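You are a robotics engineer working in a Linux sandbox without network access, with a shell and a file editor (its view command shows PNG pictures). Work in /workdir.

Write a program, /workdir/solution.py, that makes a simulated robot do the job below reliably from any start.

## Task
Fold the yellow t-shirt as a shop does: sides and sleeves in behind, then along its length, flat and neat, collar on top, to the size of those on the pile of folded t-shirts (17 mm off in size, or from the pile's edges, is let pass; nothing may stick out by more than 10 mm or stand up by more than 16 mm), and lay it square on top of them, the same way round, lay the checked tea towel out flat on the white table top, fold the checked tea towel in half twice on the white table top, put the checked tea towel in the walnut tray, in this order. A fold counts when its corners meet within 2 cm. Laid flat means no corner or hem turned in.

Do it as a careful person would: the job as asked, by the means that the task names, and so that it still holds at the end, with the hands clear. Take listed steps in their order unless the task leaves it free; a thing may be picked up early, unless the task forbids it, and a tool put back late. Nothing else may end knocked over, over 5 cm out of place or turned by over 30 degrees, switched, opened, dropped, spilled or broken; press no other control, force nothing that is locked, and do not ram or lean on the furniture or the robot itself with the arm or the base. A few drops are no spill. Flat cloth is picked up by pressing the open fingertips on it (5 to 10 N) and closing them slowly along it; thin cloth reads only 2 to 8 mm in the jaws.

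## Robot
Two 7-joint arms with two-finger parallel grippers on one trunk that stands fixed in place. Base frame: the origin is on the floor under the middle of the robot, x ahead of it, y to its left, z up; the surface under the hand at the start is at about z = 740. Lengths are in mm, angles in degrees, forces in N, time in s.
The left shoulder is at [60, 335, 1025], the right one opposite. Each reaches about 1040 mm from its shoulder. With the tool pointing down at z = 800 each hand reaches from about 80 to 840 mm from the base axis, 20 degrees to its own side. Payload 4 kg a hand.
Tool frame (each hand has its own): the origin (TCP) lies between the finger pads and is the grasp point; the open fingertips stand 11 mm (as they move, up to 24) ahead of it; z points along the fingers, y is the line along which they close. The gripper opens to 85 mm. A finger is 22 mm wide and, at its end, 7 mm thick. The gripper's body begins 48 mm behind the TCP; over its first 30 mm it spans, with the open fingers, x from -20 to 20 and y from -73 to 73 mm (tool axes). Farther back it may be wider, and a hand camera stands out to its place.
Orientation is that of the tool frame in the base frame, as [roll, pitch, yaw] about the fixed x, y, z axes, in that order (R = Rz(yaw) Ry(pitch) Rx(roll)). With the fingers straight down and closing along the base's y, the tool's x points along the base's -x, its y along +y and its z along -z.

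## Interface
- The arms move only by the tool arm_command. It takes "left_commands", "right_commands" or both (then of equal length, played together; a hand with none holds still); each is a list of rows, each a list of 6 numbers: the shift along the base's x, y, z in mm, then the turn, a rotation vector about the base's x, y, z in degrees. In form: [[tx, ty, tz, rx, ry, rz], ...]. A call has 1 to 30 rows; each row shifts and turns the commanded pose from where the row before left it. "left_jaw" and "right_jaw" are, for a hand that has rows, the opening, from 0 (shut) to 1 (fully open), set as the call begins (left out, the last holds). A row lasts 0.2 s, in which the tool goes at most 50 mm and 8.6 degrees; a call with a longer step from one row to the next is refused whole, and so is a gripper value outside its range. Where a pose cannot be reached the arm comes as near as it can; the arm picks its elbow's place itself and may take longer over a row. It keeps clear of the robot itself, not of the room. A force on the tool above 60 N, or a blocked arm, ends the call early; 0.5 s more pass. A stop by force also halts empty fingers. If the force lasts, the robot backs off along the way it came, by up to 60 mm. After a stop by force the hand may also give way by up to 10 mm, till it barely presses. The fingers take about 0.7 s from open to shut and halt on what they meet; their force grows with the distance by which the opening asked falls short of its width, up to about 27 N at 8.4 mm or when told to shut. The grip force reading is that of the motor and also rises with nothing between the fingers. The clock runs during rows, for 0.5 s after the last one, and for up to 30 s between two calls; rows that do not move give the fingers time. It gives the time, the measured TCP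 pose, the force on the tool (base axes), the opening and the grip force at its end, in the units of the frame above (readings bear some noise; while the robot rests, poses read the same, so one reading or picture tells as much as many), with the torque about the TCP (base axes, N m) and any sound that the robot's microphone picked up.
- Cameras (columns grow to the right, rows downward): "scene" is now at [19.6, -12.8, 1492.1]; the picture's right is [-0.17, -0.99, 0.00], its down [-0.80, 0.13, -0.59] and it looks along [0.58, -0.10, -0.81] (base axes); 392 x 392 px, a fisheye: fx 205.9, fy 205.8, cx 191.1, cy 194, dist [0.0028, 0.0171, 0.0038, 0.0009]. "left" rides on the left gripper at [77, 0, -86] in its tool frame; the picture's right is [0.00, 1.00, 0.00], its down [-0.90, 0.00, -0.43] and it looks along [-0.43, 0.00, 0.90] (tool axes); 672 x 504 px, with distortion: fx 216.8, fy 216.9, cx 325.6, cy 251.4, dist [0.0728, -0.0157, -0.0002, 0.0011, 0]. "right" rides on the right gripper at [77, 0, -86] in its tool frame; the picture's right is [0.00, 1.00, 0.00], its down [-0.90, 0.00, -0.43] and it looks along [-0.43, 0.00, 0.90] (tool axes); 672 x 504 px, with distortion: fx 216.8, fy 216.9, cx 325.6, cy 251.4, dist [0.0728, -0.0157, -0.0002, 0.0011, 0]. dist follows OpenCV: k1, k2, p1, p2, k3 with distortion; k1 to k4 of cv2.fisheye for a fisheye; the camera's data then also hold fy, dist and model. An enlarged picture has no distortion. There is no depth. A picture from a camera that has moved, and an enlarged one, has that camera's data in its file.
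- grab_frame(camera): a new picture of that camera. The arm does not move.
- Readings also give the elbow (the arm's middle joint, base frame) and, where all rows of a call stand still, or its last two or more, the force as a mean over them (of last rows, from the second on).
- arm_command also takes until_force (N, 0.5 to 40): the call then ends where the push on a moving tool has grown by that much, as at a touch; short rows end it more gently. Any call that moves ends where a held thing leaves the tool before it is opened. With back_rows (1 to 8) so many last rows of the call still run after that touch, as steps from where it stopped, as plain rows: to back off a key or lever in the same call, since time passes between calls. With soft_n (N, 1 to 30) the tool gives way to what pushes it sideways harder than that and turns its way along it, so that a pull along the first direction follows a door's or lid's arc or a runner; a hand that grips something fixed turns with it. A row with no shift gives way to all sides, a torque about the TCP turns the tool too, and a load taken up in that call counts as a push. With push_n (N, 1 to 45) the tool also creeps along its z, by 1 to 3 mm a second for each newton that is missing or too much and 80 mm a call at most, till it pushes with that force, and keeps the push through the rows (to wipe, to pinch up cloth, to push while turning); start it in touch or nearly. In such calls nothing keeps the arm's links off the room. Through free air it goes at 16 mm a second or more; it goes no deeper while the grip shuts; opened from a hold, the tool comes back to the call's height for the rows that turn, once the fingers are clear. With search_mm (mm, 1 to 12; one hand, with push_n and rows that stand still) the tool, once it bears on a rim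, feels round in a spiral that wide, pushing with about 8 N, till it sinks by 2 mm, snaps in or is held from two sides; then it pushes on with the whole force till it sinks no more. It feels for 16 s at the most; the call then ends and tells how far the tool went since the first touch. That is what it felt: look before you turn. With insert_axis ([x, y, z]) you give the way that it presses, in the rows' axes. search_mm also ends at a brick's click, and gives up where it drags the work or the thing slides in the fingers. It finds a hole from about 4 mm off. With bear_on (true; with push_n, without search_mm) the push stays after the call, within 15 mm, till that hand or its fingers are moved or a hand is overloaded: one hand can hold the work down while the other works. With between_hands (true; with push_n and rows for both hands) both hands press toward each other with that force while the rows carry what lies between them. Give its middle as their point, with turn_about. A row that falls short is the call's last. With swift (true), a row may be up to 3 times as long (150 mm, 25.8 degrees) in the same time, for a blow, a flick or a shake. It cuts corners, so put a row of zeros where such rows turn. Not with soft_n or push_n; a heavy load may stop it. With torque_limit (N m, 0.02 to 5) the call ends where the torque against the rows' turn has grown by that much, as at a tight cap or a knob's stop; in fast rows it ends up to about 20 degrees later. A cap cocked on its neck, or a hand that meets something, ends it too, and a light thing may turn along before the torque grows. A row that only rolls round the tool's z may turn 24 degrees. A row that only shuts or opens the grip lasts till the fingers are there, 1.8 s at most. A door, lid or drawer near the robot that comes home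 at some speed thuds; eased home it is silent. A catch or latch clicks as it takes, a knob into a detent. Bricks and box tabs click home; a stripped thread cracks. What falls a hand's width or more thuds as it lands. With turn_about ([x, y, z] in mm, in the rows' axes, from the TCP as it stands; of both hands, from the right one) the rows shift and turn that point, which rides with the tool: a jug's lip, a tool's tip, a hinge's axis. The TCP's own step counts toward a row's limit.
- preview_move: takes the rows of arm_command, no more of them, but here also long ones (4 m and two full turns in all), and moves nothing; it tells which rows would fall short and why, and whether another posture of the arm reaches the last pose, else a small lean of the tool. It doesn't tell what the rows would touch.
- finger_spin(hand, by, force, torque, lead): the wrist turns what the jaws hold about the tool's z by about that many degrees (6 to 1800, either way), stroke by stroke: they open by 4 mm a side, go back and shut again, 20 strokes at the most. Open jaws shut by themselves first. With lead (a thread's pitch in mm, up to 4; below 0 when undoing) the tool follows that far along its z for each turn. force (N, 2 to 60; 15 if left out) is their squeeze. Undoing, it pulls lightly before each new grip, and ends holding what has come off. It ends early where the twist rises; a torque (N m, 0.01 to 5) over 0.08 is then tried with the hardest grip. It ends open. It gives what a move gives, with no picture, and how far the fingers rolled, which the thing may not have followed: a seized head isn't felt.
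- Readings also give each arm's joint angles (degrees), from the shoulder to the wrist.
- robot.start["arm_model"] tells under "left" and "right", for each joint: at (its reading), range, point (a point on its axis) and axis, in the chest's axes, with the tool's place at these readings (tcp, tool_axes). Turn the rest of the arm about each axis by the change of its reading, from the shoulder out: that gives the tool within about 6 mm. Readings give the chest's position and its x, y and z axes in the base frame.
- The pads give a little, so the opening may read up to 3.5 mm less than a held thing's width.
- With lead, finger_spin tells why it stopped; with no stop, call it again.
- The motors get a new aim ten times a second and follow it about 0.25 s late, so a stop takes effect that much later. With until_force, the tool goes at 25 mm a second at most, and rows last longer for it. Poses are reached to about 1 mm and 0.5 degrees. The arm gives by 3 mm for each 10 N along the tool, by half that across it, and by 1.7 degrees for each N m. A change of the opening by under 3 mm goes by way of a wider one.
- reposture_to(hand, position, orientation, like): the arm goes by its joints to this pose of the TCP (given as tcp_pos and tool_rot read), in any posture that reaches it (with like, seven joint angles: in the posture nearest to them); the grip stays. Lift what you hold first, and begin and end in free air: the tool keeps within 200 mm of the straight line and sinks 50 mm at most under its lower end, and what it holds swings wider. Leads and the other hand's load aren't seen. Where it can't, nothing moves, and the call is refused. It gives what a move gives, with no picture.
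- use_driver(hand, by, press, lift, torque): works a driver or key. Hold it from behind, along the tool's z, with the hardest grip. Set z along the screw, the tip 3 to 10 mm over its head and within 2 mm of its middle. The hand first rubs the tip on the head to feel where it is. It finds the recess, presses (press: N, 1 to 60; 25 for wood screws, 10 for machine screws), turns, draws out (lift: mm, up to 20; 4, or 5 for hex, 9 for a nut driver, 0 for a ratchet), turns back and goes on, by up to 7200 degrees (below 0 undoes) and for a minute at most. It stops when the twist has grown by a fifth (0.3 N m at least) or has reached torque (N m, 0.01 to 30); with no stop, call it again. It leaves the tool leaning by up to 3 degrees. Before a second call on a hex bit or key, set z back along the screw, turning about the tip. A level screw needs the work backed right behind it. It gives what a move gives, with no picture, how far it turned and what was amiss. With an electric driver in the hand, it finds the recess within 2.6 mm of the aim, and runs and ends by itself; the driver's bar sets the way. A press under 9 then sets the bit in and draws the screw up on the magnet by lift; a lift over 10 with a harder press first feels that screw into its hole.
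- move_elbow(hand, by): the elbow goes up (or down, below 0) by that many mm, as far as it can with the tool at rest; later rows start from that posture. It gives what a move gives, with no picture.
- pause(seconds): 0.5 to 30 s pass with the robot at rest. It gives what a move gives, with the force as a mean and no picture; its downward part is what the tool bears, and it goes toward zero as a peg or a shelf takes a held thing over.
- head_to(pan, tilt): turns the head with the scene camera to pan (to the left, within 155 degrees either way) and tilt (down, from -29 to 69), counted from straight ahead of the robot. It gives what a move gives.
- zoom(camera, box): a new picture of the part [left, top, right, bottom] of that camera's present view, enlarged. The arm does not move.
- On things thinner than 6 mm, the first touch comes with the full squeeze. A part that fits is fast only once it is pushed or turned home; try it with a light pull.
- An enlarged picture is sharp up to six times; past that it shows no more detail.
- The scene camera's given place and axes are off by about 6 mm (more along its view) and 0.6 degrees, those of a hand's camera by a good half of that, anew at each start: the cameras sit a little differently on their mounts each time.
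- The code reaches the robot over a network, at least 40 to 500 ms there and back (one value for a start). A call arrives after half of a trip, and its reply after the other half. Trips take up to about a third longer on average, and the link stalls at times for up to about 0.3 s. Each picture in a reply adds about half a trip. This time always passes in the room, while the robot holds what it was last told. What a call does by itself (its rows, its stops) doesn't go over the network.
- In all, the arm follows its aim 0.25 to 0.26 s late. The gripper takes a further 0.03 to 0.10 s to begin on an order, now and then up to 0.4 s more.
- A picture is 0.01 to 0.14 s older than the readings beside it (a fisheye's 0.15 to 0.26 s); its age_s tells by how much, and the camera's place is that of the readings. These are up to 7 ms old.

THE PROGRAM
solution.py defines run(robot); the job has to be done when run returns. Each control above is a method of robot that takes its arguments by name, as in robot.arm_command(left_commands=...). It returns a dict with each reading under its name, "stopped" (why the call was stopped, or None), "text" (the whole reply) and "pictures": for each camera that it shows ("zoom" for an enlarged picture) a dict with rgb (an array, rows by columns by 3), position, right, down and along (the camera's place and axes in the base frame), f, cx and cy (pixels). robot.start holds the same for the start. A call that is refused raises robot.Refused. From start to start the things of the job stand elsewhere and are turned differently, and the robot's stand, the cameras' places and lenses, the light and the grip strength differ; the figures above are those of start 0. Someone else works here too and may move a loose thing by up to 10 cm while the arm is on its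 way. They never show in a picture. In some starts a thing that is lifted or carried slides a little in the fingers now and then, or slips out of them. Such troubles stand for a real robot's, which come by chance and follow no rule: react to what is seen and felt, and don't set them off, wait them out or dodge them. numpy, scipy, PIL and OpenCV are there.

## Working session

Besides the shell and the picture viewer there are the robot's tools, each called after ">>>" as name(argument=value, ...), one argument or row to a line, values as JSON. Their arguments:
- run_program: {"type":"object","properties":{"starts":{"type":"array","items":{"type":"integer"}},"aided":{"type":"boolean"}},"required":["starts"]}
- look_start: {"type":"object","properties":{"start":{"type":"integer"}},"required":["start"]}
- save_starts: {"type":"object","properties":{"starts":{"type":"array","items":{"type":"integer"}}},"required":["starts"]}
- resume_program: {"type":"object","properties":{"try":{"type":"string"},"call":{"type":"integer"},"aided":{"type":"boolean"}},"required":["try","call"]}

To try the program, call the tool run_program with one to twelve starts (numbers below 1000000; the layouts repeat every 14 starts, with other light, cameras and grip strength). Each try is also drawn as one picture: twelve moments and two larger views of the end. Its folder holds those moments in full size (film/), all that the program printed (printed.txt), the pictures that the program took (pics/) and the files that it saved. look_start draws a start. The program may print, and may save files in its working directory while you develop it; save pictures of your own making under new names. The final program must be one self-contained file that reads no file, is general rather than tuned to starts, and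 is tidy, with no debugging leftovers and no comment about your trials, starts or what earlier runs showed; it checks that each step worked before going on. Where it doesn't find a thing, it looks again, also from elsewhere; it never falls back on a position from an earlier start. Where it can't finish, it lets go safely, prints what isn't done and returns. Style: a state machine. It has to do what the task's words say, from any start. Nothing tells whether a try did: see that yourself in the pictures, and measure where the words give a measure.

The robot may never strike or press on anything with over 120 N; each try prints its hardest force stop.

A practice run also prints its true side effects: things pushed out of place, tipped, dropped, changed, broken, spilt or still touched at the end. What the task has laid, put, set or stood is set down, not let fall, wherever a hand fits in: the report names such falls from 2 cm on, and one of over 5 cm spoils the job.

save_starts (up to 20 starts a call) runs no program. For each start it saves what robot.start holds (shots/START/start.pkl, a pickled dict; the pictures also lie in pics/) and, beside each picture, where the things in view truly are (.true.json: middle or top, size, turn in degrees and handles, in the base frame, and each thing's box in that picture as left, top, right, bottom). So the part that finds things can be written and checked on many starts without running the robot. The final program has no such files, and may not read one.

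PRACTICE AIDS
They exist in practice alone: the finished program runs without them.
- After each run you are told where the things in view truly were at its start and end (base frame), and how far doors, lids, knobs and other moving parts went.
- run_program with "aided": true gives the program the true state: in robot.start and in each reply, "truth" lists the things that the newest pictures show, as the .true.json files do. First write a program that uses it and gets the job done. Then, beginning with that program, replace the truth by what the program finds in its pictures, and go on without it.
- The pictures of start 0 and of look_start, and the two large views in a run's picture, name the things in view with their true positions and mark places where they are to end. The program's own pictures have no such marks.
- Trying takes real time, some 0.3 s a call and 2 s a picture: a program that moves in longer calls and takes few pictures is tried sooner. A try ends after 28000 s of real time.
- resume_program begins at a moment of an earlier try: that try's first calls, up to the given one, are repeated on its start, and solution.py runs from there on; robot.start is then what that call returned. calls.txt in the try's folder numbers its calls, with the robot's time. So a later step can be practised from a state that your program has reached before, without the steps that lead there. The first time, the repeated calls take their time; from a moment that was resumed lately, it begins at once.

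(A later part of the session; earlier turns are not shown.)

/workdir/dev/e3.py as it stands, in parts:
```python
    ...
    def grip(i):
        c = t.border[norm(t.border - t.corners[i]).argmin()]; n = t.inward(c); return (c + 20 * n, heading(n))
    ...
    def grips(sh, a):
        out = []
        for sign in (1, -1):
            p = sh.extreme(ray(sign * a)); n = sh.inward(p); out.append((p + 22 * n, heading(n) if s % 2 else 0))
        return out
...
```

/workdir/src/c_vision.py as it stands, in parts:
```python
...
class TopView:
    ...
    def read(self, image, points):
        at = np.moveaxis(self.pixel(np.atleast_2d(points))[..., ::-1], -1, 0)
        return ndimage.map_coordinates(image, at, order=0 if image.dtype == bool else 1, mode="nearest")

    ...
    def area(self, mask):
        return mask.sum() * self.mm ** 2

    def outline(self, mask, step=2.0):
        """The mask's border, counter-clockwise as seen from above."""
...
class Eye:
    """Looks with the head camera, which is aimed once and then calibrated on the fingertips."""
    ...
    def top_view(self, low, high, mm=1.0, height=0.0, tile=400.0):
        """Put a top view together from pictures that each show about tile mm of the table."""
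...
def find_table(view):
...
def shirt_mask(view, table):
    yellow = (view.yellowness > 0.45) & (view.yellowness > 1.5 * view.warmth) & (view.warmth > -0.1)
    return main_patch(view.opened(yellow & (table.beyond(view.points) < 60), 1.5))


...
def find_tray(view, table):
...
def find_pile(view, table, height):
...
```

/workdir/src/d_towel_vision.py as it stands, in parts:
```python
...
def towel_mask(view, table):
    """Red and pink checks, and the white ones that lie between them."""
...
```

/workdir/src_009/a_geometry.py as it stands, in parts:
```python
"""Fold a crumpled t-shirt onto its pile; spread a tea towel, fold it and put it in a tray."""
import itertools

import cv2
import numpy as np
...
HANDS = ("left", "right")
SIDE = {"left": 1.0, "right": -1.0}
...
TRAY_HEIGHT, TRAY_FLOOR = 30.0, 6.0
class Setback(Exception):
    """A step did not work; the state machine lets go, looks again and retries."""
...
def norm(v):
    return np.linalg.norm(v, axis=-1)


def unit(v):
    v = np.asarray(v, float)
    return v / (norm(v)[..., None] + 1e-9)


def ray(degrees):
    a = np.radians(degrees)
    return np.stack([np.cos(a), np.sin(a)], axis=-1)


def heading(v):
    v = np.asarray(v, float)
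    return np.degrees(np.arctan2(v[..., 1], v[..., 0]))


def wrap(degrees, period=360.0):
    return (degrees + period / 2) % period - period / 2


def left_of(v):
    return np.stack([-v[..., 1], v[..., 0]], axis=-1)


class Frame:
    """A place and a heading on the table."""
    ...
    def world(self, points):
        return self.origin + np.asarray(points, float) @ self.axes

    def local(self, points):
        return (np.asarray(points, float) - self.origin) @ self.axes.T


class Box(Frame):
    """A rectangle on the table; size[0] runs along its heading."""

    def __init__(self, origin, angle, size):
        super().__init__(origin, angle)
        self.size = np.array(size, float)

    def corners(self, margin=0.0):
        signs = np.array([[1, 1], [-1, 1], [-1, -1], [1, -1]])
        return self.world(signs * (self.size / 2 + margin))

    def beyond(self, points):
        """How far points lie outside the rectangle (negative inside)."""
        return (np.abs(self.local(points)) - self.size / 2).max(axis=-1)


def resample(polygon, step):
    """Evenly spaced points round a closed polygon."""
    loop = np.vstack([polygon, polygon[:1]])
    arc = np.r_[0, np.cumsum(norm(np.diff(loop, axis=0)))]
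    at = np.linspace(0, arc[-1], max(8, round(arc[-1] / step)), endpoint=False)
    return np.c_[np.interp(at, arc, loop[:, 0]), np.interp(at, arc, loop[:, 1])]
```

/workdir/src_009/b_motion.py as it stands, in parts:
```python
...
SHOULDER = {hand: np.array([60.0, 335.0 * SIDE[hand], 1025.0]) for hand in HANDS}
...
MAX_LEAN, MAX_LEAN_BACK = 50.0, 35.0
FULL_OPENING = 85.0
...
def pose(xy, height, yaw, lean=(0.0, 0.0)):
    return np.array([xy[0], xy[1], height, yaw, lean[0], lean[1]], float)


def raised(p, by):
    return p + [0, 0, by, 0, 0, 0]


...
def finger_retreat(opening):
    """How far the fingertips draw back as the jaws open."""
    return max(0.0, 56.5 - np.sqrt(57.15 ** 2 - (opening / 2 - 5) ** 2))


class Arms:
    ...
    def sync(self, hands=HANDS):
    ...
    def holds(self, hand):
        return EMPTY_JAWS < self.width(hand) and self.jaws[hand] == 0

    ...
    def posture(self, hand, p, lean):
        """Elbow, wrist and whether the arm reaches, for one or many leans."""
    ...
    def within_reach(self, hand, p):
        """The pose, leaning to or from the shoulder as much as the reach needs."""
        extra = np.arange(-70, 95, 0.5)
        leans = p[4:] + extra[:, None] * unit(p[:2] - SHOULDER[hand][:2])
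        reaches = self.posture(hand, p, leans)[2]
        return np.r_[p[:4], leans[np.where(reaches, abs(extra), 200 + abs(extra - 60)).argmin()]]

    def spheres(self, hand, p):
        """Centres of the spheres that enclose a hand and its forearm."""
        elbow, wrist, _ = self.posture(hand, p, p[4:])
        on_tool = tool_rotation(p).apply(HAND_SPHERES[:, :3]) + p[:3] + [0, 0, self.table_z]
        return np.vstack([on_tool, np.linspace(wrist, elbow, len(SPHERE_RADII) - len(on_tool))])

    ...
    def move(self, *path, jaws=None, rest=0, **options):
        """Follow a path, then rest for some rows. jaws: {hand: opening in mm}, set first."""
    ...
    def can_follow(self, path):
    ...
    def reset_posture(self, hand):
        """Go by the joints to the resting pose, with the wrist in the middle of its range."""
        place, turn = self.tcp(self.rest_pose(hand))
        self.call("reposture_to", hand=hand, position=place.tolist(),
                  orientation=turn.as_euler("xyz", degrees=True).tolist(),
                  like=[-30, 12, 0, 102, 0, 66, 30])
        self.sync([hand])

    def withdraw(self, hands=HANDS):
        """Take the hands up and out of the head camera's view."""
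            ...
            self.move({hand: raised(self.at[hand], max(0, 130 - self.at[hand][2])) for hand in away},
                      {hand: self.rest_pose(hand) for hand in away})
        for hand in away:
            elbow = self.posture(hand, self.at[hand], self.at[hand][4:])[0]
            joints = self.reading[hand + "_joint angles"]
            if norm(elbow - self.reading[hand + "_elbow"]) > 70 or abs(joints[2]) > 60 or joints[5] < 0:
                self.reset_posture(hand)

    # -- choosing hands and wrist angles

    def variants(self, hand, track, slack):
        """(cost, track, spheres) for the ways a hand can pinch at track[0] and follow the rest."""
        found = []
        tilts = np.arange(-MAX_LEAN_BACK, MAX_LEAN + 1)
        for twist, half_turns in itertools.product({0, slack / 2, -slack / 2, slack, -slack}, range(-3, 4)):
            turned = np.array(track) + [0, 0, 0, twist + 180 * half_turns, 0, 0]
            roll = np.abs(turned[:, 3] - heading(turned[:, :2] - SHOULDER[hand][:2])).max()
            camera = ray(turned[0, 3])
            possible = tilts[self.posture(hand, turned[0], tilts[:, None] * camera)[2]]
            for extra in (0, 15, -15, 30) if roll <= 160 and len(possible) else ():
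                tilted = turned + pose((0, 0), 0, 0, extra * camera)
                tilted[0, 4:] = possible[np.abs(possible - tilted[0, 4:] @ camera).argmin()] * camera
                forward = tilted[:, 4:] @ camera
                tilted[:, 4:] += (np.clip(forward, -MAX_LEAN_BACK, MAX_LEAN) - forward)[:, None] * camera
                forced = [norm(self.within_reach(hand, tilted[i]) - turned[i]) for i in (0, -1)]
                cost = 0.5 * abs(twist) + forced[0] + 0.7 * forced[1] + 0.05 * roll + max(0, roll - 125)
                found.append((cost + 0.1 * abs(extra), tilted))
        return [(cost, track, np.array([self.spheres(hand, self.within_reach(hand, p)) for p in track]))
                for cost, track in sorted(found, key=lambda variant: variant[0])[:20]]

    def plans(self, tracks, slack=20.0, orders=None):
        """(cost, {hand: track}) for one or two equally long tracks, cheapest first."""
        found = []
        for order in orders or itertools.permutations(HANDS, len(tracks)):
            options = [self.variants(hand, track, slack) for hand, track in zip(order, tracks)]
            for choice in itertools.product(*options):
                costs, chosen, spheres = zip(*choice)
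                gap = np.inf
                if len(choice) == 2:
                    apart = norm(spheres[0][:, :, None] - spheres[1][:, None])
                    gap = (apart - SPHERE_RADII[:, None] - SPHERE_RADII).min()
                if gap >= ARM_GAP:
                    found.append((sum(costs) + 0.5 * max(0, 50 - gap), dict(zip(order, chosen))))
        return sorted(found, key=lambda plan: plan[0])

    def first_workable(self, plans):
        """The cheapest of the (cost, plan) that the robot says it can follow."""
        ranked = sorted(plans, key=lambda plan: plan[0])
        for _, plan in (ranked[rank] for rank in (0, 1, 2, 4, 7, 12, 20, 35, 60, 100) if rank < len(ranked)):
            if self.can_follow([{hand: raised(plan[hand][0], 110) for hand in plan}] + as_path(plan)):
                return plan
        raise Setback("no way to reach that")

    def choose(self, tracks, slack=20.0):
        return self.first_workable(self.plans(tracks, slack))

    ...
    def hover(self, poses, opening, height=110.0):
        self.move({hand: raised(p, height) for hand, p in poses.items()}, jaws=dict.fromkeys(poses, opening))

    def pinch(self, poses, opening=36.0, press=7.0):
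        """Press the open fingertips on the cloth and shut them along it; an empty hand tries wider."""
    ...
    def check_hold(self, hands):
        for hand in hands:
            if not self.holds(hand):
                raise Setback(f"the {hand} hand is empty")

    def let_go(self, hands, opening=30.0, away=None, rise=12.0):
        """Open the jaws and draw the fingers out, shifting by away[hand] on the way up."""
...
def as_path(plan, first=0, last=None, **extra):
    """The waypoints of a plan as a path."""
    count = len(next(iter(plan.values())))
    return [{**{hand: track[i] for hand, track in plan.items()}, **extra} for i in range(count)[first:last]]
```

View /workdir/viz/m.jpg

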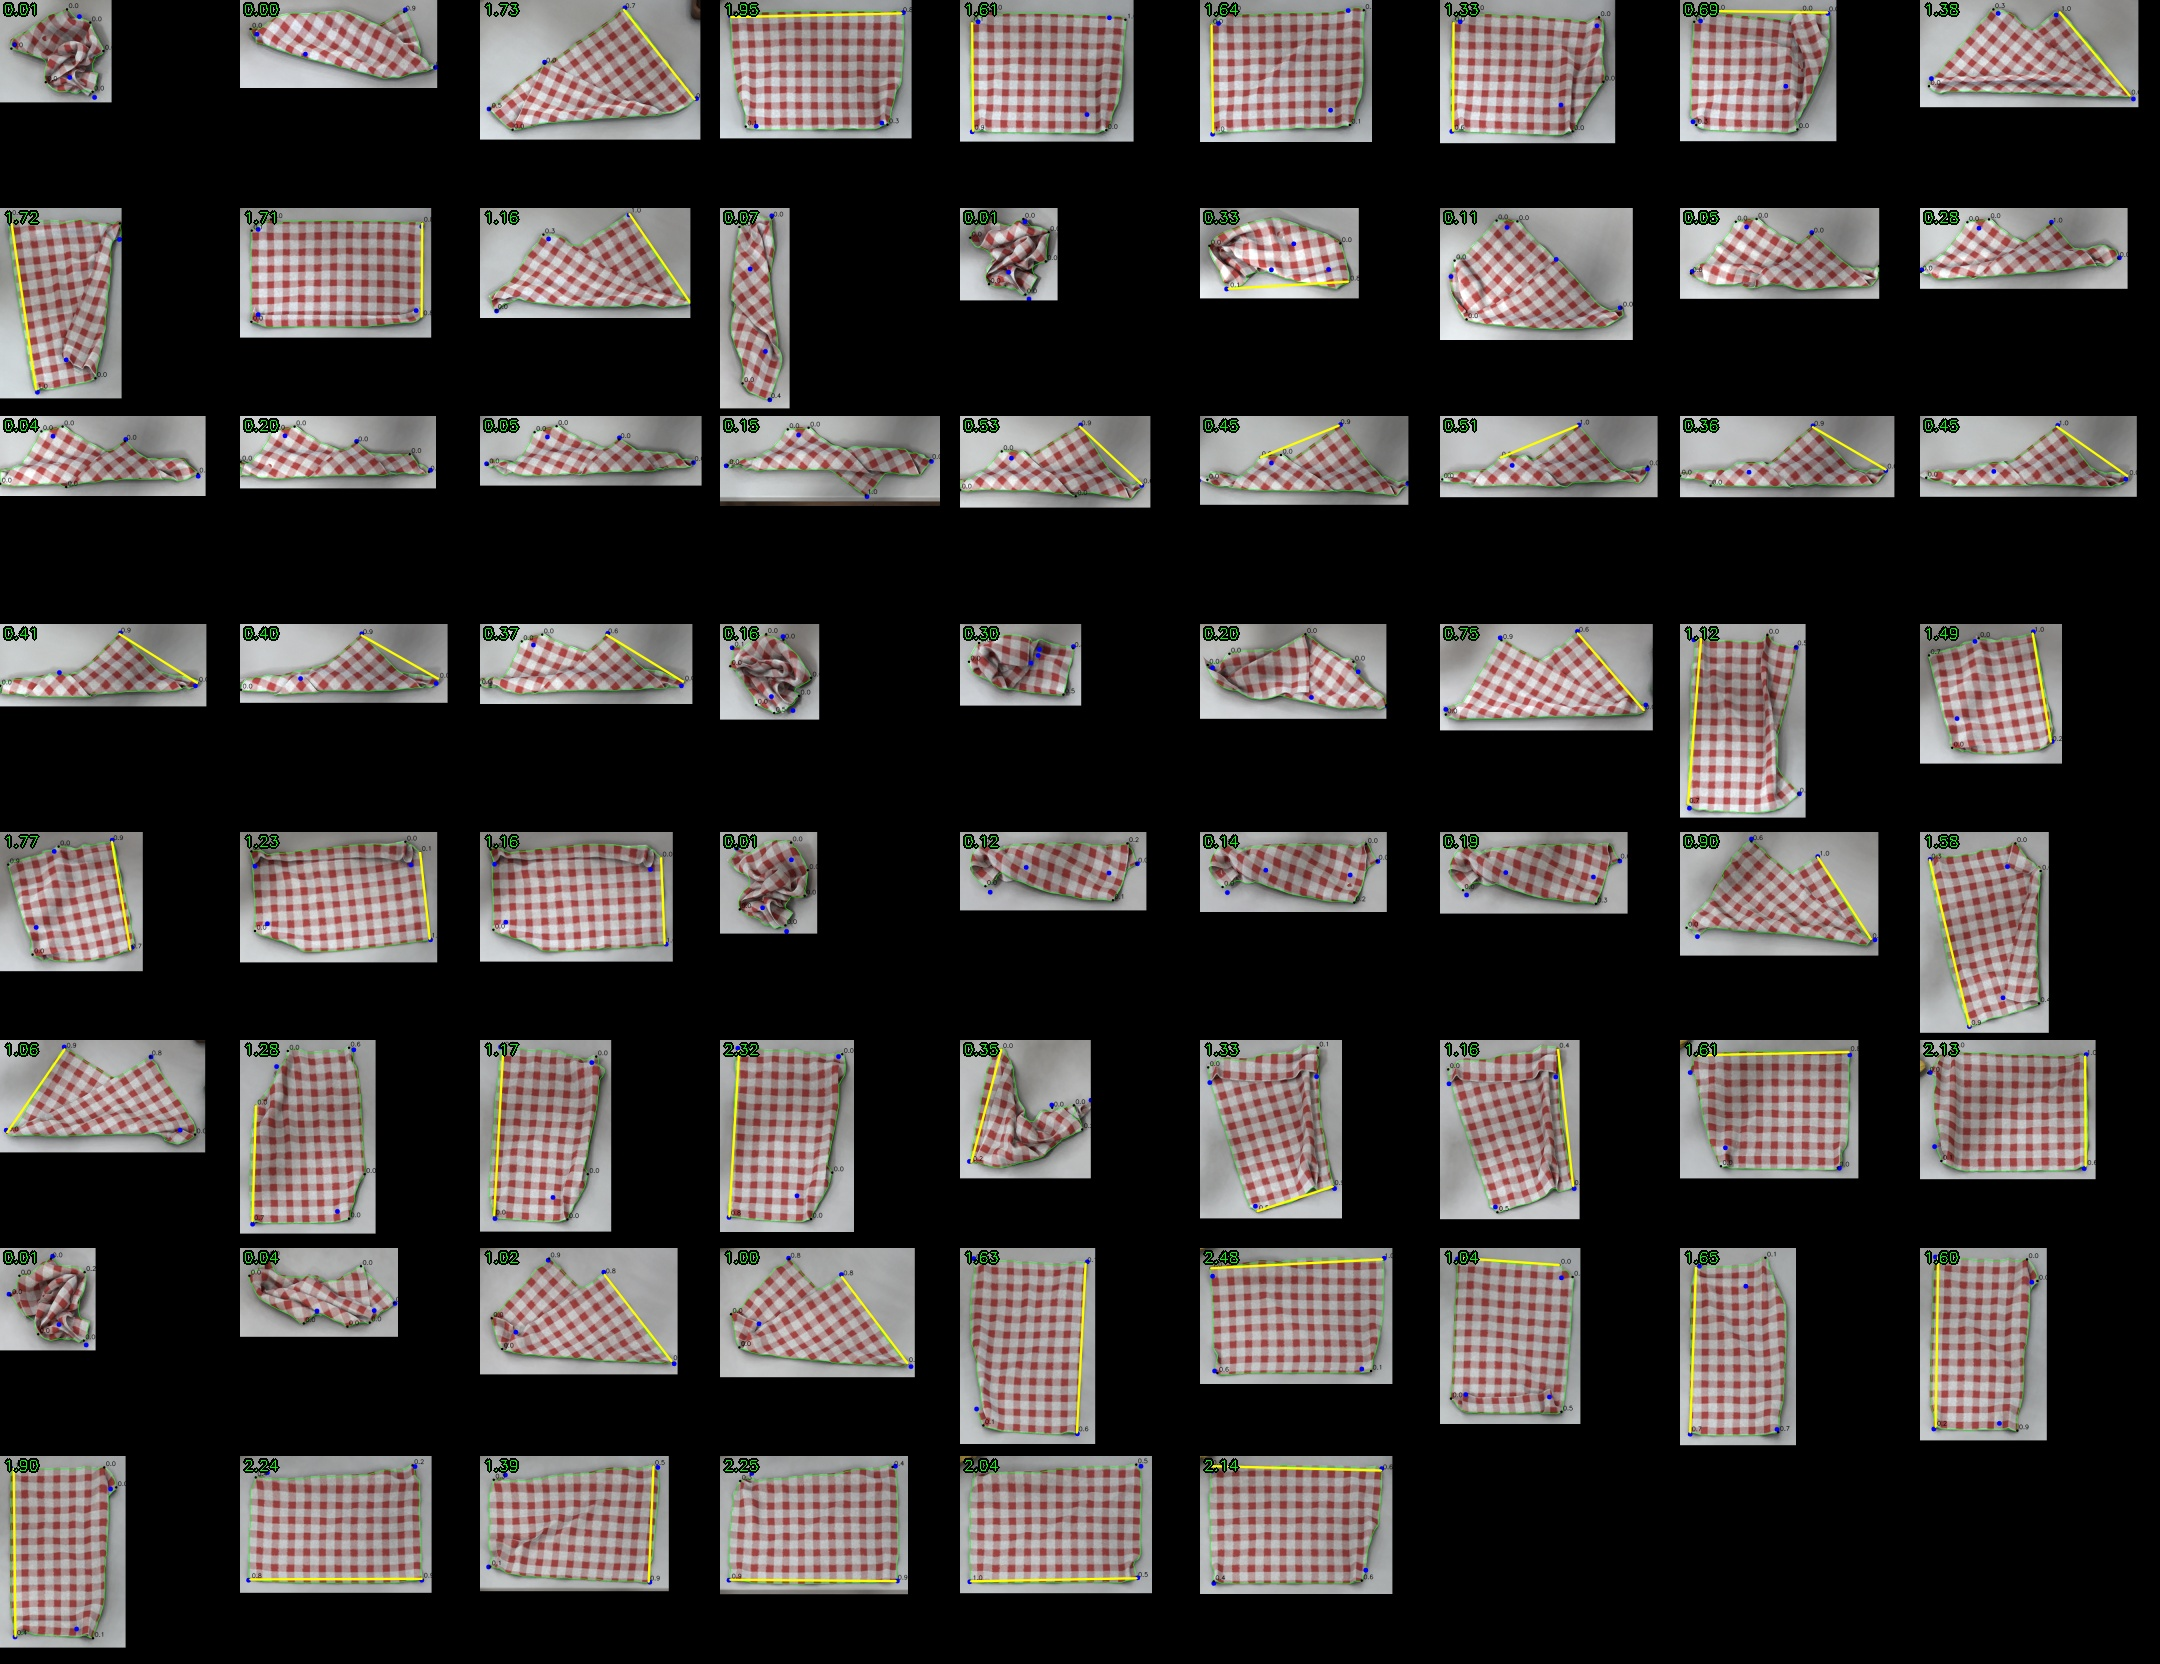

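```bash
cd /workdir && python3 - <<'E'
p='/workdir/src/b_motion.py'; s=open(p).read()
a=s.index("    def variants(self"); b=s.index("    def plans(self")
s=s[:a]+'''    def variants(self, hand, track, slack):
        """(cost, track, spheres) for the ways a hand can pinch at track[0] and follow the rest."""
        found = []
        tilts = np.arange(-MAX_LEAN_BACK, MAX_LEAN + 1)
        for twist, half_turns in itertools.product({0, slack / 2, -slack / 2, slack, -slack}, range(-3, 4)):
            turned = np.array(track) + [0, 0, 0, twist + 180 * half_turns, 0, 0]
            roll = np.abs(turned[:, 3] - heading(turned[:, :2] - SHOULDER[hand][:2])).max()
            camera = ray(turned[:, 3])
            possible = tilts[self.posture(hand, turned[0], tilts[:, None] * camera[0])[2]]
            for extra in (0, 15, -15, 30) if roll <= 160 and len(possible) else ():
                forward = (turned[:, 4:] * camera).sum(axis=1)
                wanted = np.clip(forward + extra, -MAX_LEAN_BACK, MAX_LEAN)
                tilted = turned.copy()
                tilted[:, 4:] += (wanted - forward)[:, None] * camera
                tilted[0, 4:] = possible[np.abs(possible - wanted[0]).argmin()] * camera[0]
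                forced = [norm(self.within_reach(hand, tilted[i]) - turned[i]) for i in (0, -1)]
                cost = 0.5 * abs(twist) + forced[0] + 0.7 * forced[1] + 0.05 * roll + max(0, roll - 125)
                found.append((cost + 0.1 * abs(extra), tilted))
        return [(cost, track, np.array([self.spheres(hand, self.within_reach(hand, p)) for p in track]))
                for cost, track in sorted(found, key=lambda variant: variant[0])[:20]]

'''+s[b:]
s=s.replace('''    # -- choosing hands and wrist angles
''','''    def feel_height(self, spot, above):
        """Height of what lies at a spot, felt with the shut fingertips."""
        (hand, track), = self.choose([[pose(spot, above, 0)]], 90).items()
        self.hover({hand: track[0]}, 0, 40)
        self.move({hand: track[0]}, rest=1)
        self.move({hand: raised(track[0], -above), "step": 3}, until_force=3)
        height = self.at[hand][2]
        self.move({hand: raised(track[0], 40)})
        return height

    # -- choosing hands and wrist angles
''')
open(p,'w').write(s)

p='/workdir/src/a_geometry.py'; s=open(p).read()
s=s.replace('''class Box(Frame):''','''class Box(Frame):''').replace('''    def local(self, points):
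        return (np.asarray(points, float) - self.origin) @ self.axes.T
''','''    def local(self, points):
        return (np.asarray(points, float) - self.origin) @ self.axes.T

    def moved(self, along, aside=0.0, turn=0.0):
        return Frame(self.world([along, aside]), self.angle + turn)

    def toward(self, other, part):
        return Frame(self.origin + part * (other.origin - self.origin),
                     self.angle + part * wrap(other.angle - self.angle))
''').replace('''def resample(''','''def steered(start, goal, count=8):
    """Frames from one to another, each of which moves along its heading, forward or backward."""
    pull = norm(goal.origin - start.origin) / 3 * np.sign(start.local(goal.origin)[0])
    a, b, c, d = start.origin, start.world([pull, 0]), goal.world([-pull, 0]), goal.origin
    t = np.linspace(0, 1, count + 1)[:, None]
    places = (1 - t) ** 3 * a + 3 * t * (1 - t) * ((1 - t) * b + t * c) + t ** 3 * d
    ways = (1 - t) ** 2 * (b - a) + 2 * t * (1 - t) * (c - b) + t ** 2 * (d - c)
    return [Frame(place, start.angle + wrap(heading(way * pull) - start.angle)) for place, way in zip(places, ways)]


def resample(''')
s=s.replace("import itertools\n","import itertools\nfrom collections import Counter\n")
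open(p,'w').write(s)
E
cat > src/f_handling.py <<'E'
# ---------------------------------------------------------------- handling cloth, tray and pile

class Bench:
    """The table, what stands on it, and the handling that shirt and towel share."""

    ZONE_HALF_WIDTH = 255.0

    def __init__(self, arms):
        self.arms = arms
        self.eye = Eye(arms)
        self.table = self.tray = self.pile = self.zone = None
        self.pile_height = 40.0
        self.cloth_borders = {}

    # -- looking

    def calibrate(self):
        sightings = []
        for x in (430, 650, 540):
            spots = {hand: np.array([x, 190 * SIDE[hand]]) for hand in HANDS}
            self.arms.move({hand: pose(spot, 120, heading(spot - self.eye.camera()[:2]))
                            for hand, spot in spots.items()}, jaws=dict.fromkeys(HANDS, 0), rest=3)
            sightings += filter(None, map(self.eye.fingertip, HANDS))
            if len(sightings) >= 4:
                return self.eye.calibrate(sightings)
        raise Setback("the head camera does not make out the fingertips")

    def close_view(self, border, margin=45.0, tile=330.0):
        return self.eye.top_view(border.min(axis=0) - margin, border.max(axis=0) + margin, tile=tile)

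    def overview(self):
        """A top view of the whole table; notes where the cloths lie."""
        self.arms.withdraw()
        if self.table is None:
            view = self.eye.top_view((290, -900), (1100, 900), mm=2, tile=650)
            self.table = find_table(view)
        else:
            view = self.eye.top_view(*self.table.corners(70)[[2, 0]], mm=2, tile=700)
        masks = {"shirt": shirt_mask(view, self.table), "towel": towel_mask(view, self.table)}
        self.cloth_borders = {name: view.outline(mask, 12) for name, mask in masks.items()
                              if view.area(mask) > 4e3}
        return view

    def see_tray(self, overview=None):
        rough = find_tray(overview or self.overview(), self.table)
        self.tray = find_tray(self.close_view(rough.corners(), 60, 480), self.table)
        return self.tray

    def see_pile(self, overview=None):
        rough = find_pile(overview or self.overview(), self.table, self.pile_height)
        self.pile = find_pile(self.close_view(rough.corners(), 60, 420), self.table, self.pile_height)
        return self.pile

    def look(self, name):
        """(top view, mask) of the shirt or the towel, close up."""
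        self.arms.withdraw()
        mask_of = shirt_mask if name == "shirt" else towel_mask
        view = self.eye.top_view(*self.zone.corners(70)[[2, 0]] + [[0, -60], [0, 220]], mm=2, tile=1000)
        mask = mask_of(view, self.table)
        if view.area(mask) < 4e3 or mask[:, :8].any() or mask[:, -8:].any():
            view = self.overview()
            mask = mask_of(view, self.table)
        if view.area(mask) >= 4e3:
            view = self.close_view(view.outline(mask), 40)
            mask = mask_of(view, self.table)
        if view.area(mask) < 4e3:
            raise Setback(f"the {name} is not in view")
        self.cloth_borders[name] = view.outline(mask, 12)
        return view, mask

    def choose_zone(self):
        """The strip of table to work on: before the robot, clear of the pile, with room beside it."""
        pile, table = self.pile.corners(12)[:, 1], self.table
        ys = np.arange(-300.0, 301.0, 5.0)
        on_pile = np.minimum(ys - pile.min(), pile.max() - ys) + self.ZONE_HALF_WIDTH
        cramped = abs(ys - table.origin[1]) + 425 - table.size[1] / 2
        y = ys[np.argmin(abs(ys - 30) + 20 * np.maximum(0, on_pile) + 3 * np.maximum(0, cramped))]
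        self.zone = Box((table.origin[0], y), 0, (table.size[0], 2 * self.ZONE_HALF_WIDTH))

    def spot(self, depth, aside=0.0):
        """A point of the working strip, counted from the middle of its near edge."""
        return self.zone.world([depth - self.zone.size[0] / 2, aside])

    # -- the tray

    def tray_clearance(self, places, points):
        """Distance from the nearest of the points to the tray at each of these [x, y, heading]."""
        half = self.tray.size / 2 + 4
        along = ray(places[:, 2])[:, None]
        offsets = points - places[:, None, :2]
        return np.maximum(abs((offsets * along).sum(axis=-1)) - half[0],
                          abs((offsets * left_of(along)).sum(axis=-1)) - half[1]).min(axis=1)

    def tray_room(self, places):
        """Free room round the tray at each of these places."""
        cloths = [border for border in self.cloth_borders.values()
                  if min(thing.beyond(border.mean(axis=0)) for thing in (self.tray, self.pile)) > 0]
        obstacles = np.vstack([resample(self.pile.corners(12), 20), *cloths])
        along = abs(ray(places[:, 2]))
        extent = along * (self.tray.size[0] / 2 + 4) + along[:, ::-1] * (self.tray.size[1] / 2 + 4)
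        to_edges = self.table.size / 2 - abs(places[:, :2] - self.table.origin) - extent
        return np.minimum(self.tray_clearance(places, obstacles), to_edges.min(axis=1))

    def tray_places(self, step=20):
        """Places on the table for the tray, as [x, y, heading]."""
        low, high = self.table.corners(-110)[[2, 0]]
        axes = (np.arange(low[0], high[0], step), np.arange(low[1], high[1], step),
                self.tray.angle + np.arange(-90, 91, 15))
        return np.stack(np.meshgrid(*axes), axis=-1).reshape(-1, 3)

    def tray_route(self, goal):
        """The shortest free way to slide the tray to a place, straight or with one bend."""
        start = np.r_[self.tray.origin, self.tray.angle]
        goal = np.r_[goal[:2], start[2] + wrap(goal[2] - start[2], 180)]
        needed = min(12, *(self.tray_room(np.array([start, goal])) - 3))
        bends = self.tray_places(50)
        bends = np.vstack([(start + goal) / 2, bends[self.tray_room(bends) > needed]])
        lengths = norm(bends - start) + norm(bends - goal)
        for bend in bends[np.argsort(lengths)[:400]]:
            route = np.vstack([np.linspace(start, bend, 13), np.linspace(bend, goal, 13)[1:]])
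            if self.tray_room(route).min() > needed:
                return route[::4]
        return None

    def tray_grips(self, route):
        """(cost, plan) for each way that one hand can hold a rim all along the route."""
        found = []
        for hand, rim, flip, tilt in itertools.product(HANDS, range(4), (90, -90), (0, 15, 30, 42)):
            spots = route[:, :2] + (self.tray.size[rim % 2] / 2) * ray(route[:, 2] + 90 * rim)
            yaws = route[:, 2] + 90 * rim + flip
            rolls = yaws - heading(spots - SHOULDER[hand][:2])
            unwind = wrap(rolls.mean()) - rolls.mean()
            track = np.array([pose(spot, TRAY_HEIGHT - 13 - tilt / 10, yaw + unwind, tilt * ray(yaw))
                              for spot, yaw in zip(spots, yaws)])
            roll = abs(rolls + unwind).max()
            if roll < 150 and all(self.arms.posture(hand, p, p[4:])[2] for p in track):
                found.append((tilt + 0.1 * roll + 8 * (rim % 2 == 0), {hand: track}))
        return sorted(found, key=lambda grip: grip[0])

    def slide_tray(self, goals):
        """Take the tray by its rim and slide it toward the first of the goals that one grip can serve."""
        arms = self.arms
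        routes = [route for route in map(self.tray_route, goals) if route is not None]
        for stops, route in itertools.product((7, 5, 3), routes):
            for _, plan in self.tray_grips(route[:stops])[:3]:
                (hand, track), = plan.items()
                if not arms.can_follow([{hand: raised(track[0], 110)}] + as_path(plan)):
                    continue
                arms.move({hand: raised(track[0], 110)}, {hand: raised(track[0], 26)}, jaws={hand: 26})
                if arms.move({hand: track[0], "step": 5}, until_force=5)["stopped"]:
                    raise Setback("the fingers do not fit over the tray's rim")
                arms.move(jaws={hand: 0}, rest=1)
                arms.check_hold([hand])
                arms.move(*as_path({hand: raised(track, 2)}, step=35), {hand: track[-1]})
                arms.move(jaws={hand: 20}, rest=1)
                arms.move({hand: raised(track[-1], 90)})
                return
        raise Setback("no way to move the tray")

    # -- the pile

    def push_pile(self, goal):
        """Slide the pile lengthwise with the edges of two upright fingers, steering it as far as it lets."""
        arms, pile = self.arms, self.pile
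        along, aside = pile.local(goal.origin)
        turn = np.clip(wrap(goal.angle - pile.angle), -abs(along) / 5, abs(along) / 5)
        arc = along * np.tan(np.radians(turn / 2))
        frames = steered(pile, pile.moved(along, arc + np.clip(aside - arc, -along ** 2 / 1300, along ** 2 / 1300), turn))

        def at(frame, gap):
            behind = frame.world([-np.sign(along) * (pile.size[0] / 2 + 12 + gap), 0])
            return pose(behind, 5 - finger_retreat(FULL_OPENING), frame.angle)

        plan = arms.choose([[at(pile, 25)] + [at(frame, 0) for frame in frames] + [at(frames[-1], 25)]], 0)
        (hand, track), = plan.items()
        arms.hover({hand: track[0]}, FULL_OPENING, 130)
        arms.move({hand: raised(track[0], 60)})
        if arms.move({hand: track[0], "step": 5}, until_force=6)["stopped"] and arms.at[hand][2] > track[0][2] + 12:
            raise Setback("the fingers do not get down behind the pile")
        arms.move(*as_path(plan, 1, 2, step=12), *as_path(plan, 2, -1, step=20))
        arms.move({hand: track[-1]})

    # -- cloth

    def take(self, plan, opening):
        """Pinch the cloth at the first poses of a plan."""
        poses = as_path(plan)[0]
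        self.arms.hover(poses, opening, 130)
        self.arms.pinch(poses, opening)

    def shift_heap(self, start, goal):
        """Take a heap of cloth by its middle and slide it aside."""
        arms = self.arms
        plan = arms.choose([[pose(start, 6, 0), pose(start, 20, 0), pose(goal, 20, 0), pose(goal, 12, 0)]], 90)
        (hand, track), = plan.items()
        arms.move({hand: raised(track[0], 140)}, {hand: raised(track[0], 30)}, {hand: track[0], "step": 15},
                  jaws={hand: 75})
        arms.move(jaws={hand: 0}, rest=1)
        if not arms.holds(hand):
            self.take({hand: raised(track, -4)}, 50)
        arms.move(*as_path(plan, 1))
        arms.let_go([hand], 70)

    def draw(self, start, goal, lift=25.0):
        """Pinch a point of a cloth and draw it along the table."""
        yaw = heading(goal - start)
        track = [pose(start, 2, yaw), pose(start + 0.25 * (goal - start), lift, yaw),
                 pose(start + 0.8 * (goal - start), lift, yaw), pose(goal, 5, yaw)]
        plan = self.arms.choose([track], 90)
        self.take(plan, 40)
        self.arms.move(*as_path(plan, 1))
        self.arms.let_go(plan, away=dict.fromkeys(plan, 15 * unit(goal - start)))

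    def trail_out(self, grip, length, floor=0.0):
        """Hang a cloth from one (point, yaw) grip and lay it out long across the working strip."""
        arms = self.arms
        plan = arms.choose([[pose(grip[0], floor + 2, grip[1])]], 60)
        (hand, track), = plan.items()
        self.take(plan, 42)
        yaw = np.clip(track[0][3], -60, 60)

        def at(aside, height, **extra):
            return {hand: pose(self.spot(230, 25 + SIDE[hand] * aside), height, yaw), **extra}

        arms.move({hand: raised(track[0], 200)}, at(0, length + 70), at(-240, length + 40), rest=4)
        arms.move(at(-160, length - 50, step=35), at(190, 65), at(260, 20, step=30))
        arms.let_go([hand], 45, {hand: np.array([0, 20 * SIDE[hand]])})

    def lift_and_lay(self, grips, hang, *, outward=None, turn_over=False, opening=40.0, near=80.0, release=4.0,
                     slack=40.0):
        """Hang a cloth from two (point, yaw) grips, stretch it and lay it down trailing.

        hang(span) is how far it hangs. It is laid the way that outward, from the cloth to the held edge,
        then points, which keeps its top side up; with turn_over the other way; else away from the robot.
        Returns where the hands let go.
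        """
        arms = self.arms
        plan = self.choose_lift(grips, slack)
        self.take(plan, opening)
        yaws = {hand: plan[hand][1][3] for hand in HANDS}
        turn = yaws["left"] - plan["left"][0][3]
        away = outward is None or (ray(heading(outward) + turn)[0] > 0) != turn_over
        span = norm(plan["left"][1][:2] - plan["right"][1][:2])

        def pair(depth, height, width, **extra):
            return {**{hand: pose(self.spot(depth, SIDE[hand] * width / 2), height, yaws[hand],
                                  (0, -SIDE[hand] * lean_apart(width))) for hand in HANDS}, **extra}

        depth, high = (200 if away else 400), hang(span) + 50
        arms.move({hand: raised(arms.at[hand], 150) for hand in HANDS}, pair(depth, high, span))
        arms.check_hold(HANDS)
        arms.move(pair(depth, high, min(540, span + 300), step=6), until_force=2.8)
        span = norm(arms.at["left"][:2] - arms.at["right"][:2]) - 6
        self.hung(span)
        length = hang(span)
        sense = 1 if away else -1
        end = near + length if away else near
        arms.move(pair(end - sense * (length + 90), length + 30, span), rest=3)
        arms.move(pair(end - sense * (length - 20), length - 45, span, step=36),
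                  pair(end - sense * 70, release + 40, span), pair(end, release, span, step=25))
        arms.check_hold(HANDS)
        ends = np.array([arms.at[hand][:2] for hand in HANDS])
        arms.let_go(HANDS, 28 + 0.7 * release, {hand: np.array([10 * sense, 8 * SIDE[hand]]) for hand in HANDS})
        return ends

    def hung(self, span):
        pass

    def choose_lift(self, grips, slack):
        """Plan from the two pinches to where the hands hold the cloth side by side."""
        span = max(140, norm(grips[0][0] - grips[1][0]) - 15)
        found = []
        for ordered in (grips, grips[::-1]):
            turn = wrap(90 - heading(ordered[0][0] - ordered[1][0]))
            tracks = [[pose(point, 2, yaw), pose(self.spot(300, SIDE[hand] * span / 2), 200, yaw + turn,
                                                 (0, -SIDE[hand] * lean_apart(span)))]
                      for hand, (point, yaw) in zip(HANDS, ordered)]
            if abs(turn) < 125:
                found += [(cost + 0.4 * abs(turn), plan) for cost, plan in self.arms.plans(tracks, slack, [HANDS])]
        return self.arms.first_workable(found)

    def carry(self, ways, span, *, twist=90.0, opening=36.0, stretch=0.0, settle=3):
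        """Pinch the cloth at two points and lead both hands, side by side, through the ways.

        A way is (frame, along, height, lean): the hands' middle lies that far along the frame's heading.
        They rest after the first few ways, let go at the last but one and leave by the last.
        """
        arms = self.arms
        yaws = np.unwrap([frame.angle for frame, *_ in ways], period=360) + twist
        tracks = [[pose(frame.world([along, sign * (span + stretch * (i > 0)) / 2]), height, yaws[i],
                        [lean, -sign * lean_apart(span)] @ frame.axes)
                   for i, (frame, along, height, lean) in enumerate(ways)] for sign in (1, -1)]
        plan = arms.choose(tracks, 10)
        self.take(plan, opening)
        arms.move(*as_path(plan, 1, settle, step=40), rest=2)
        arms.check_hold(HANDS)
        self.held()
        arms.move(*as_path(plan, settle, -1, step=30))
        arms.check_hold(HANDS)
        out = {hand: track[-1] - track[-2] for hand, track in plan.items()}
        arms.let_go(HANDS, away={hand: out[hand][:2] for hand in HANDS}, rise=out["left"][2])

    def held(self):
        pass

    def fold_under(self, crease, span, goal, hang, *, release=7.0, tilt=28.0, **options):
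        """Lift a cloth by a crease till it hangs, and lay it down with the crease leading.

        What lay ahead of the crease, a frame, ends underneath; the crease ends at the goal.
        """
        top, start = hang + 25, goal.moved(-hang - 30)
        aloft = crease.moved(-0.3 * hang)
        swing = [(aloft.toward(start, part), 0, top, 0) for part in (0, 1 / 3, 2 / 3, 1)]
        self.carry([(crease, 0, 2, 0), *swing, (goal, 25 - hang, hang - 35, 0), *laying(goal, release, tilt)],
                   span, settle=5, **options)

    def set_down(self):
        """Lower what the hands hold onto the table, let go and clear them."""
        arms = self.arms
        arms.sync()
        shut = [hand for hand in HANDS if arms.jaws[hand] == 0]
        high = [hand for hand in shut if arms.holds(hand) and arms.at[hand][2] > 30]
        if high and self.zone:
            with contextlib.suppress(Setback):
                arms.withdraw([hand for hand in HANDS if not arms.holds(hand)])
                middle = np.mean([arms.at[hand][:2] for hand in high], axis=0)
                over = {hand: arms.at[hand] + pose(self.spot(300, 60) - middle, 0, 0) for hand in high}
                low = {hand: np.r_[p[0] - min(p[2], 130), p[1], 65, p[3:]] for hand, p in over.items()}
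                arms.move(over, low)
                arms.move({hand: raised(p, -55) for hand, p in low.items()}, until_force=4)
        with contextlib.suppress(Setback):
            if shut:
                arms.move(jaws=dict.fromkeys(shut, 28), rest=2)
            arms.move({hand: raised(arms.at[hand], 100) for hand in HANDS})
        for hand in sorted(HANDS, key=lambda hand: -SIDE[hand] * arms.at[hand][1]):
            with contextlib.suppress(Setback):
                arms.withdraw([hand])
                continue
            with contextlib.suppress(Setback):
                arms.reset_posture(hand)


def lean_apart(span):
    """How far two hands lean apart to have room side by side."""
    return np.interp(span, [140, 260], [15, 0])


def laying(goal, release, tilt):
    """The last ways of a carry: tow the held edge to the goal, fingers trailing, and leave ahead."""
    return [(goal, -90, release + 43, -tilt / 2), (goal, -33, release + 20, -tilt), (goal, 0, release, -tilt),
            (goal, 8 + 0.4 * tilt, release + 22, -tilt)]


def between(points, heading_near):
    """(frame, span) of a line through two points, headed square to it and nearest to the given way."""
    across = heading(points[1] - points[0]) + 90
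    return Frame(np.mean(points, axis=0), heading_near + wrap(across - heading_near, 180)), norm(points[1] - points[0])


E
sed -i 's/^import itertools$/import contextlib\nimport itertools/' src/a_geometry.py
grep -h "^STRIP\|^EDGE\|^NECK\|^VARIANT" runs/009_start{1,2,7,10,11}/log.txt; cat dev/fake.py
```

```text
VARIANT (130, 90, 35, 1)
NECK [398, -1]
EDGE [-89, -93]
STRIP widths [178, 184] box [449, 189] [597, 68] 177
STRIP widths [182, 272] box [250, 254] [528, -192] 100
VARIANT (130, 90, 35, 1)
NECK [404, -1]
EDGE [94, 94]
STRIP widths [178, 181] box [449, 186] [590, 68] 177
STRIP widths [184, 258] box [257, 242] [571, -203] 112
VARIANT (112, 90, 35, 1)
NECK [404, 2]
EDGE [90, 102]
STRIP widths [187, 173] box [444, 190] [595, 68] 178
STRIP widths [189, 326] box [254, 308] [517, -186] 99
VARIANT (112, 90, 20, 1)
NECK [399, -2]
EDGE [-96, -90]
STRIP widths [178, 189] box [443, 197] [598, 71] 180
STRIP widths [192, 285] box [254, 265] [505, -213] 116
VARIANT (130, 90, 20, 1)
NECK [402, 3]
EDGE [93, 90]
STRIP widths [177, 187] box [446, 193] [580, 68] 178
STRIP widths [210, 245] box [262, 241] [508, -179] 100
import pickle, json, numpy as np, sys, os
from scipy.spatial.transform import Rotation as R
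class Fake:
    class Refused(Exception): pass
    def __init__(s, n):
        s.start = pickle.load(open(f'/workdir/shots/{n%14}/start.pkl','rb')); s.r = dict(s.start); s.t = 0
        s.start['truth'] = sum([json.load(open(f'/workdir/shots/{n%14}/pics/000_{c}.true.json'))['things'] for c in ('scene','left','right')], [])
    def _o(s): return dict(s.r, pictures={}, time_s=s.t)
    def arm_command(s, **k):
        for h in ('left','right'):
            rows = k.get(h+'_commands', []); assert len(rows) <= 30
            for r in rows:
                m = 3 if k.get('swift') else 1
                assert np.linalg.norm(r[:3]) <= 50*m and np.linalg.norm(r[3:]) <= 8.6*m, r
                s.r[h+'_tcp_pos'] = list(np.add(s.r[h+'_tcp_pos'], r[:3]))
                s.r[h+'_tool_rot'] = list((R.from_rotvec(r[3:],degrees=True)*R.from_euler('xyz',s.r[h+'_tool_rot'],degrees=True)).as_euler('xyz',degrees=True))
            if h+'_jaw' in k: s.r[h+'_gripper_width'] = max(3, 85*k[h+'_jaw']); s.r[h+'_finger_force'] = 27*(k[h+'_jaw']==0)
        s.t += 0.7 + 0.2*max(len(k.get(h+'_commands', [])) for h in ('left','right'))
        return s._o()
    def reposture_to(s, hand, position, orientation, like):
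        s.r[hand+'_tcp_pos'] = position; s.r[hand+'_tool_rot'] = orientation; s.r[hand+'_joint angles'] = like; return s._o()
    def head_to(s, **k): return s._o()
    def pause(s, **k): return s._o()
    def preview_move(s, **k): return dict(text='ok', stopped=None, pictures={})
    def grab_frame(s, camera): return dict(text='ok', stopped=None, pictures={camera: s.start['pictures'][camera]})
    def zoom(s, camera, box): return dict(text='ok', stopped=None, pictures={'zoom': s.start['pictures'][camera]})
if __name__ == '__main__':
    for n in map(int, sys.argv[1:]):
        d = f'/tmp/fake_start{n}'; os.system(f'rm -rf {d}; mkdir {d}'); os.chdir(d)
        g = {'__name__': 'sol'}; exec(compile(open('/workdir/solution.py').read(), '/workdir/solution.py', 'exec'), g); f = Fake(n); g['run'](f); print(n, 'sim', f.t)
```

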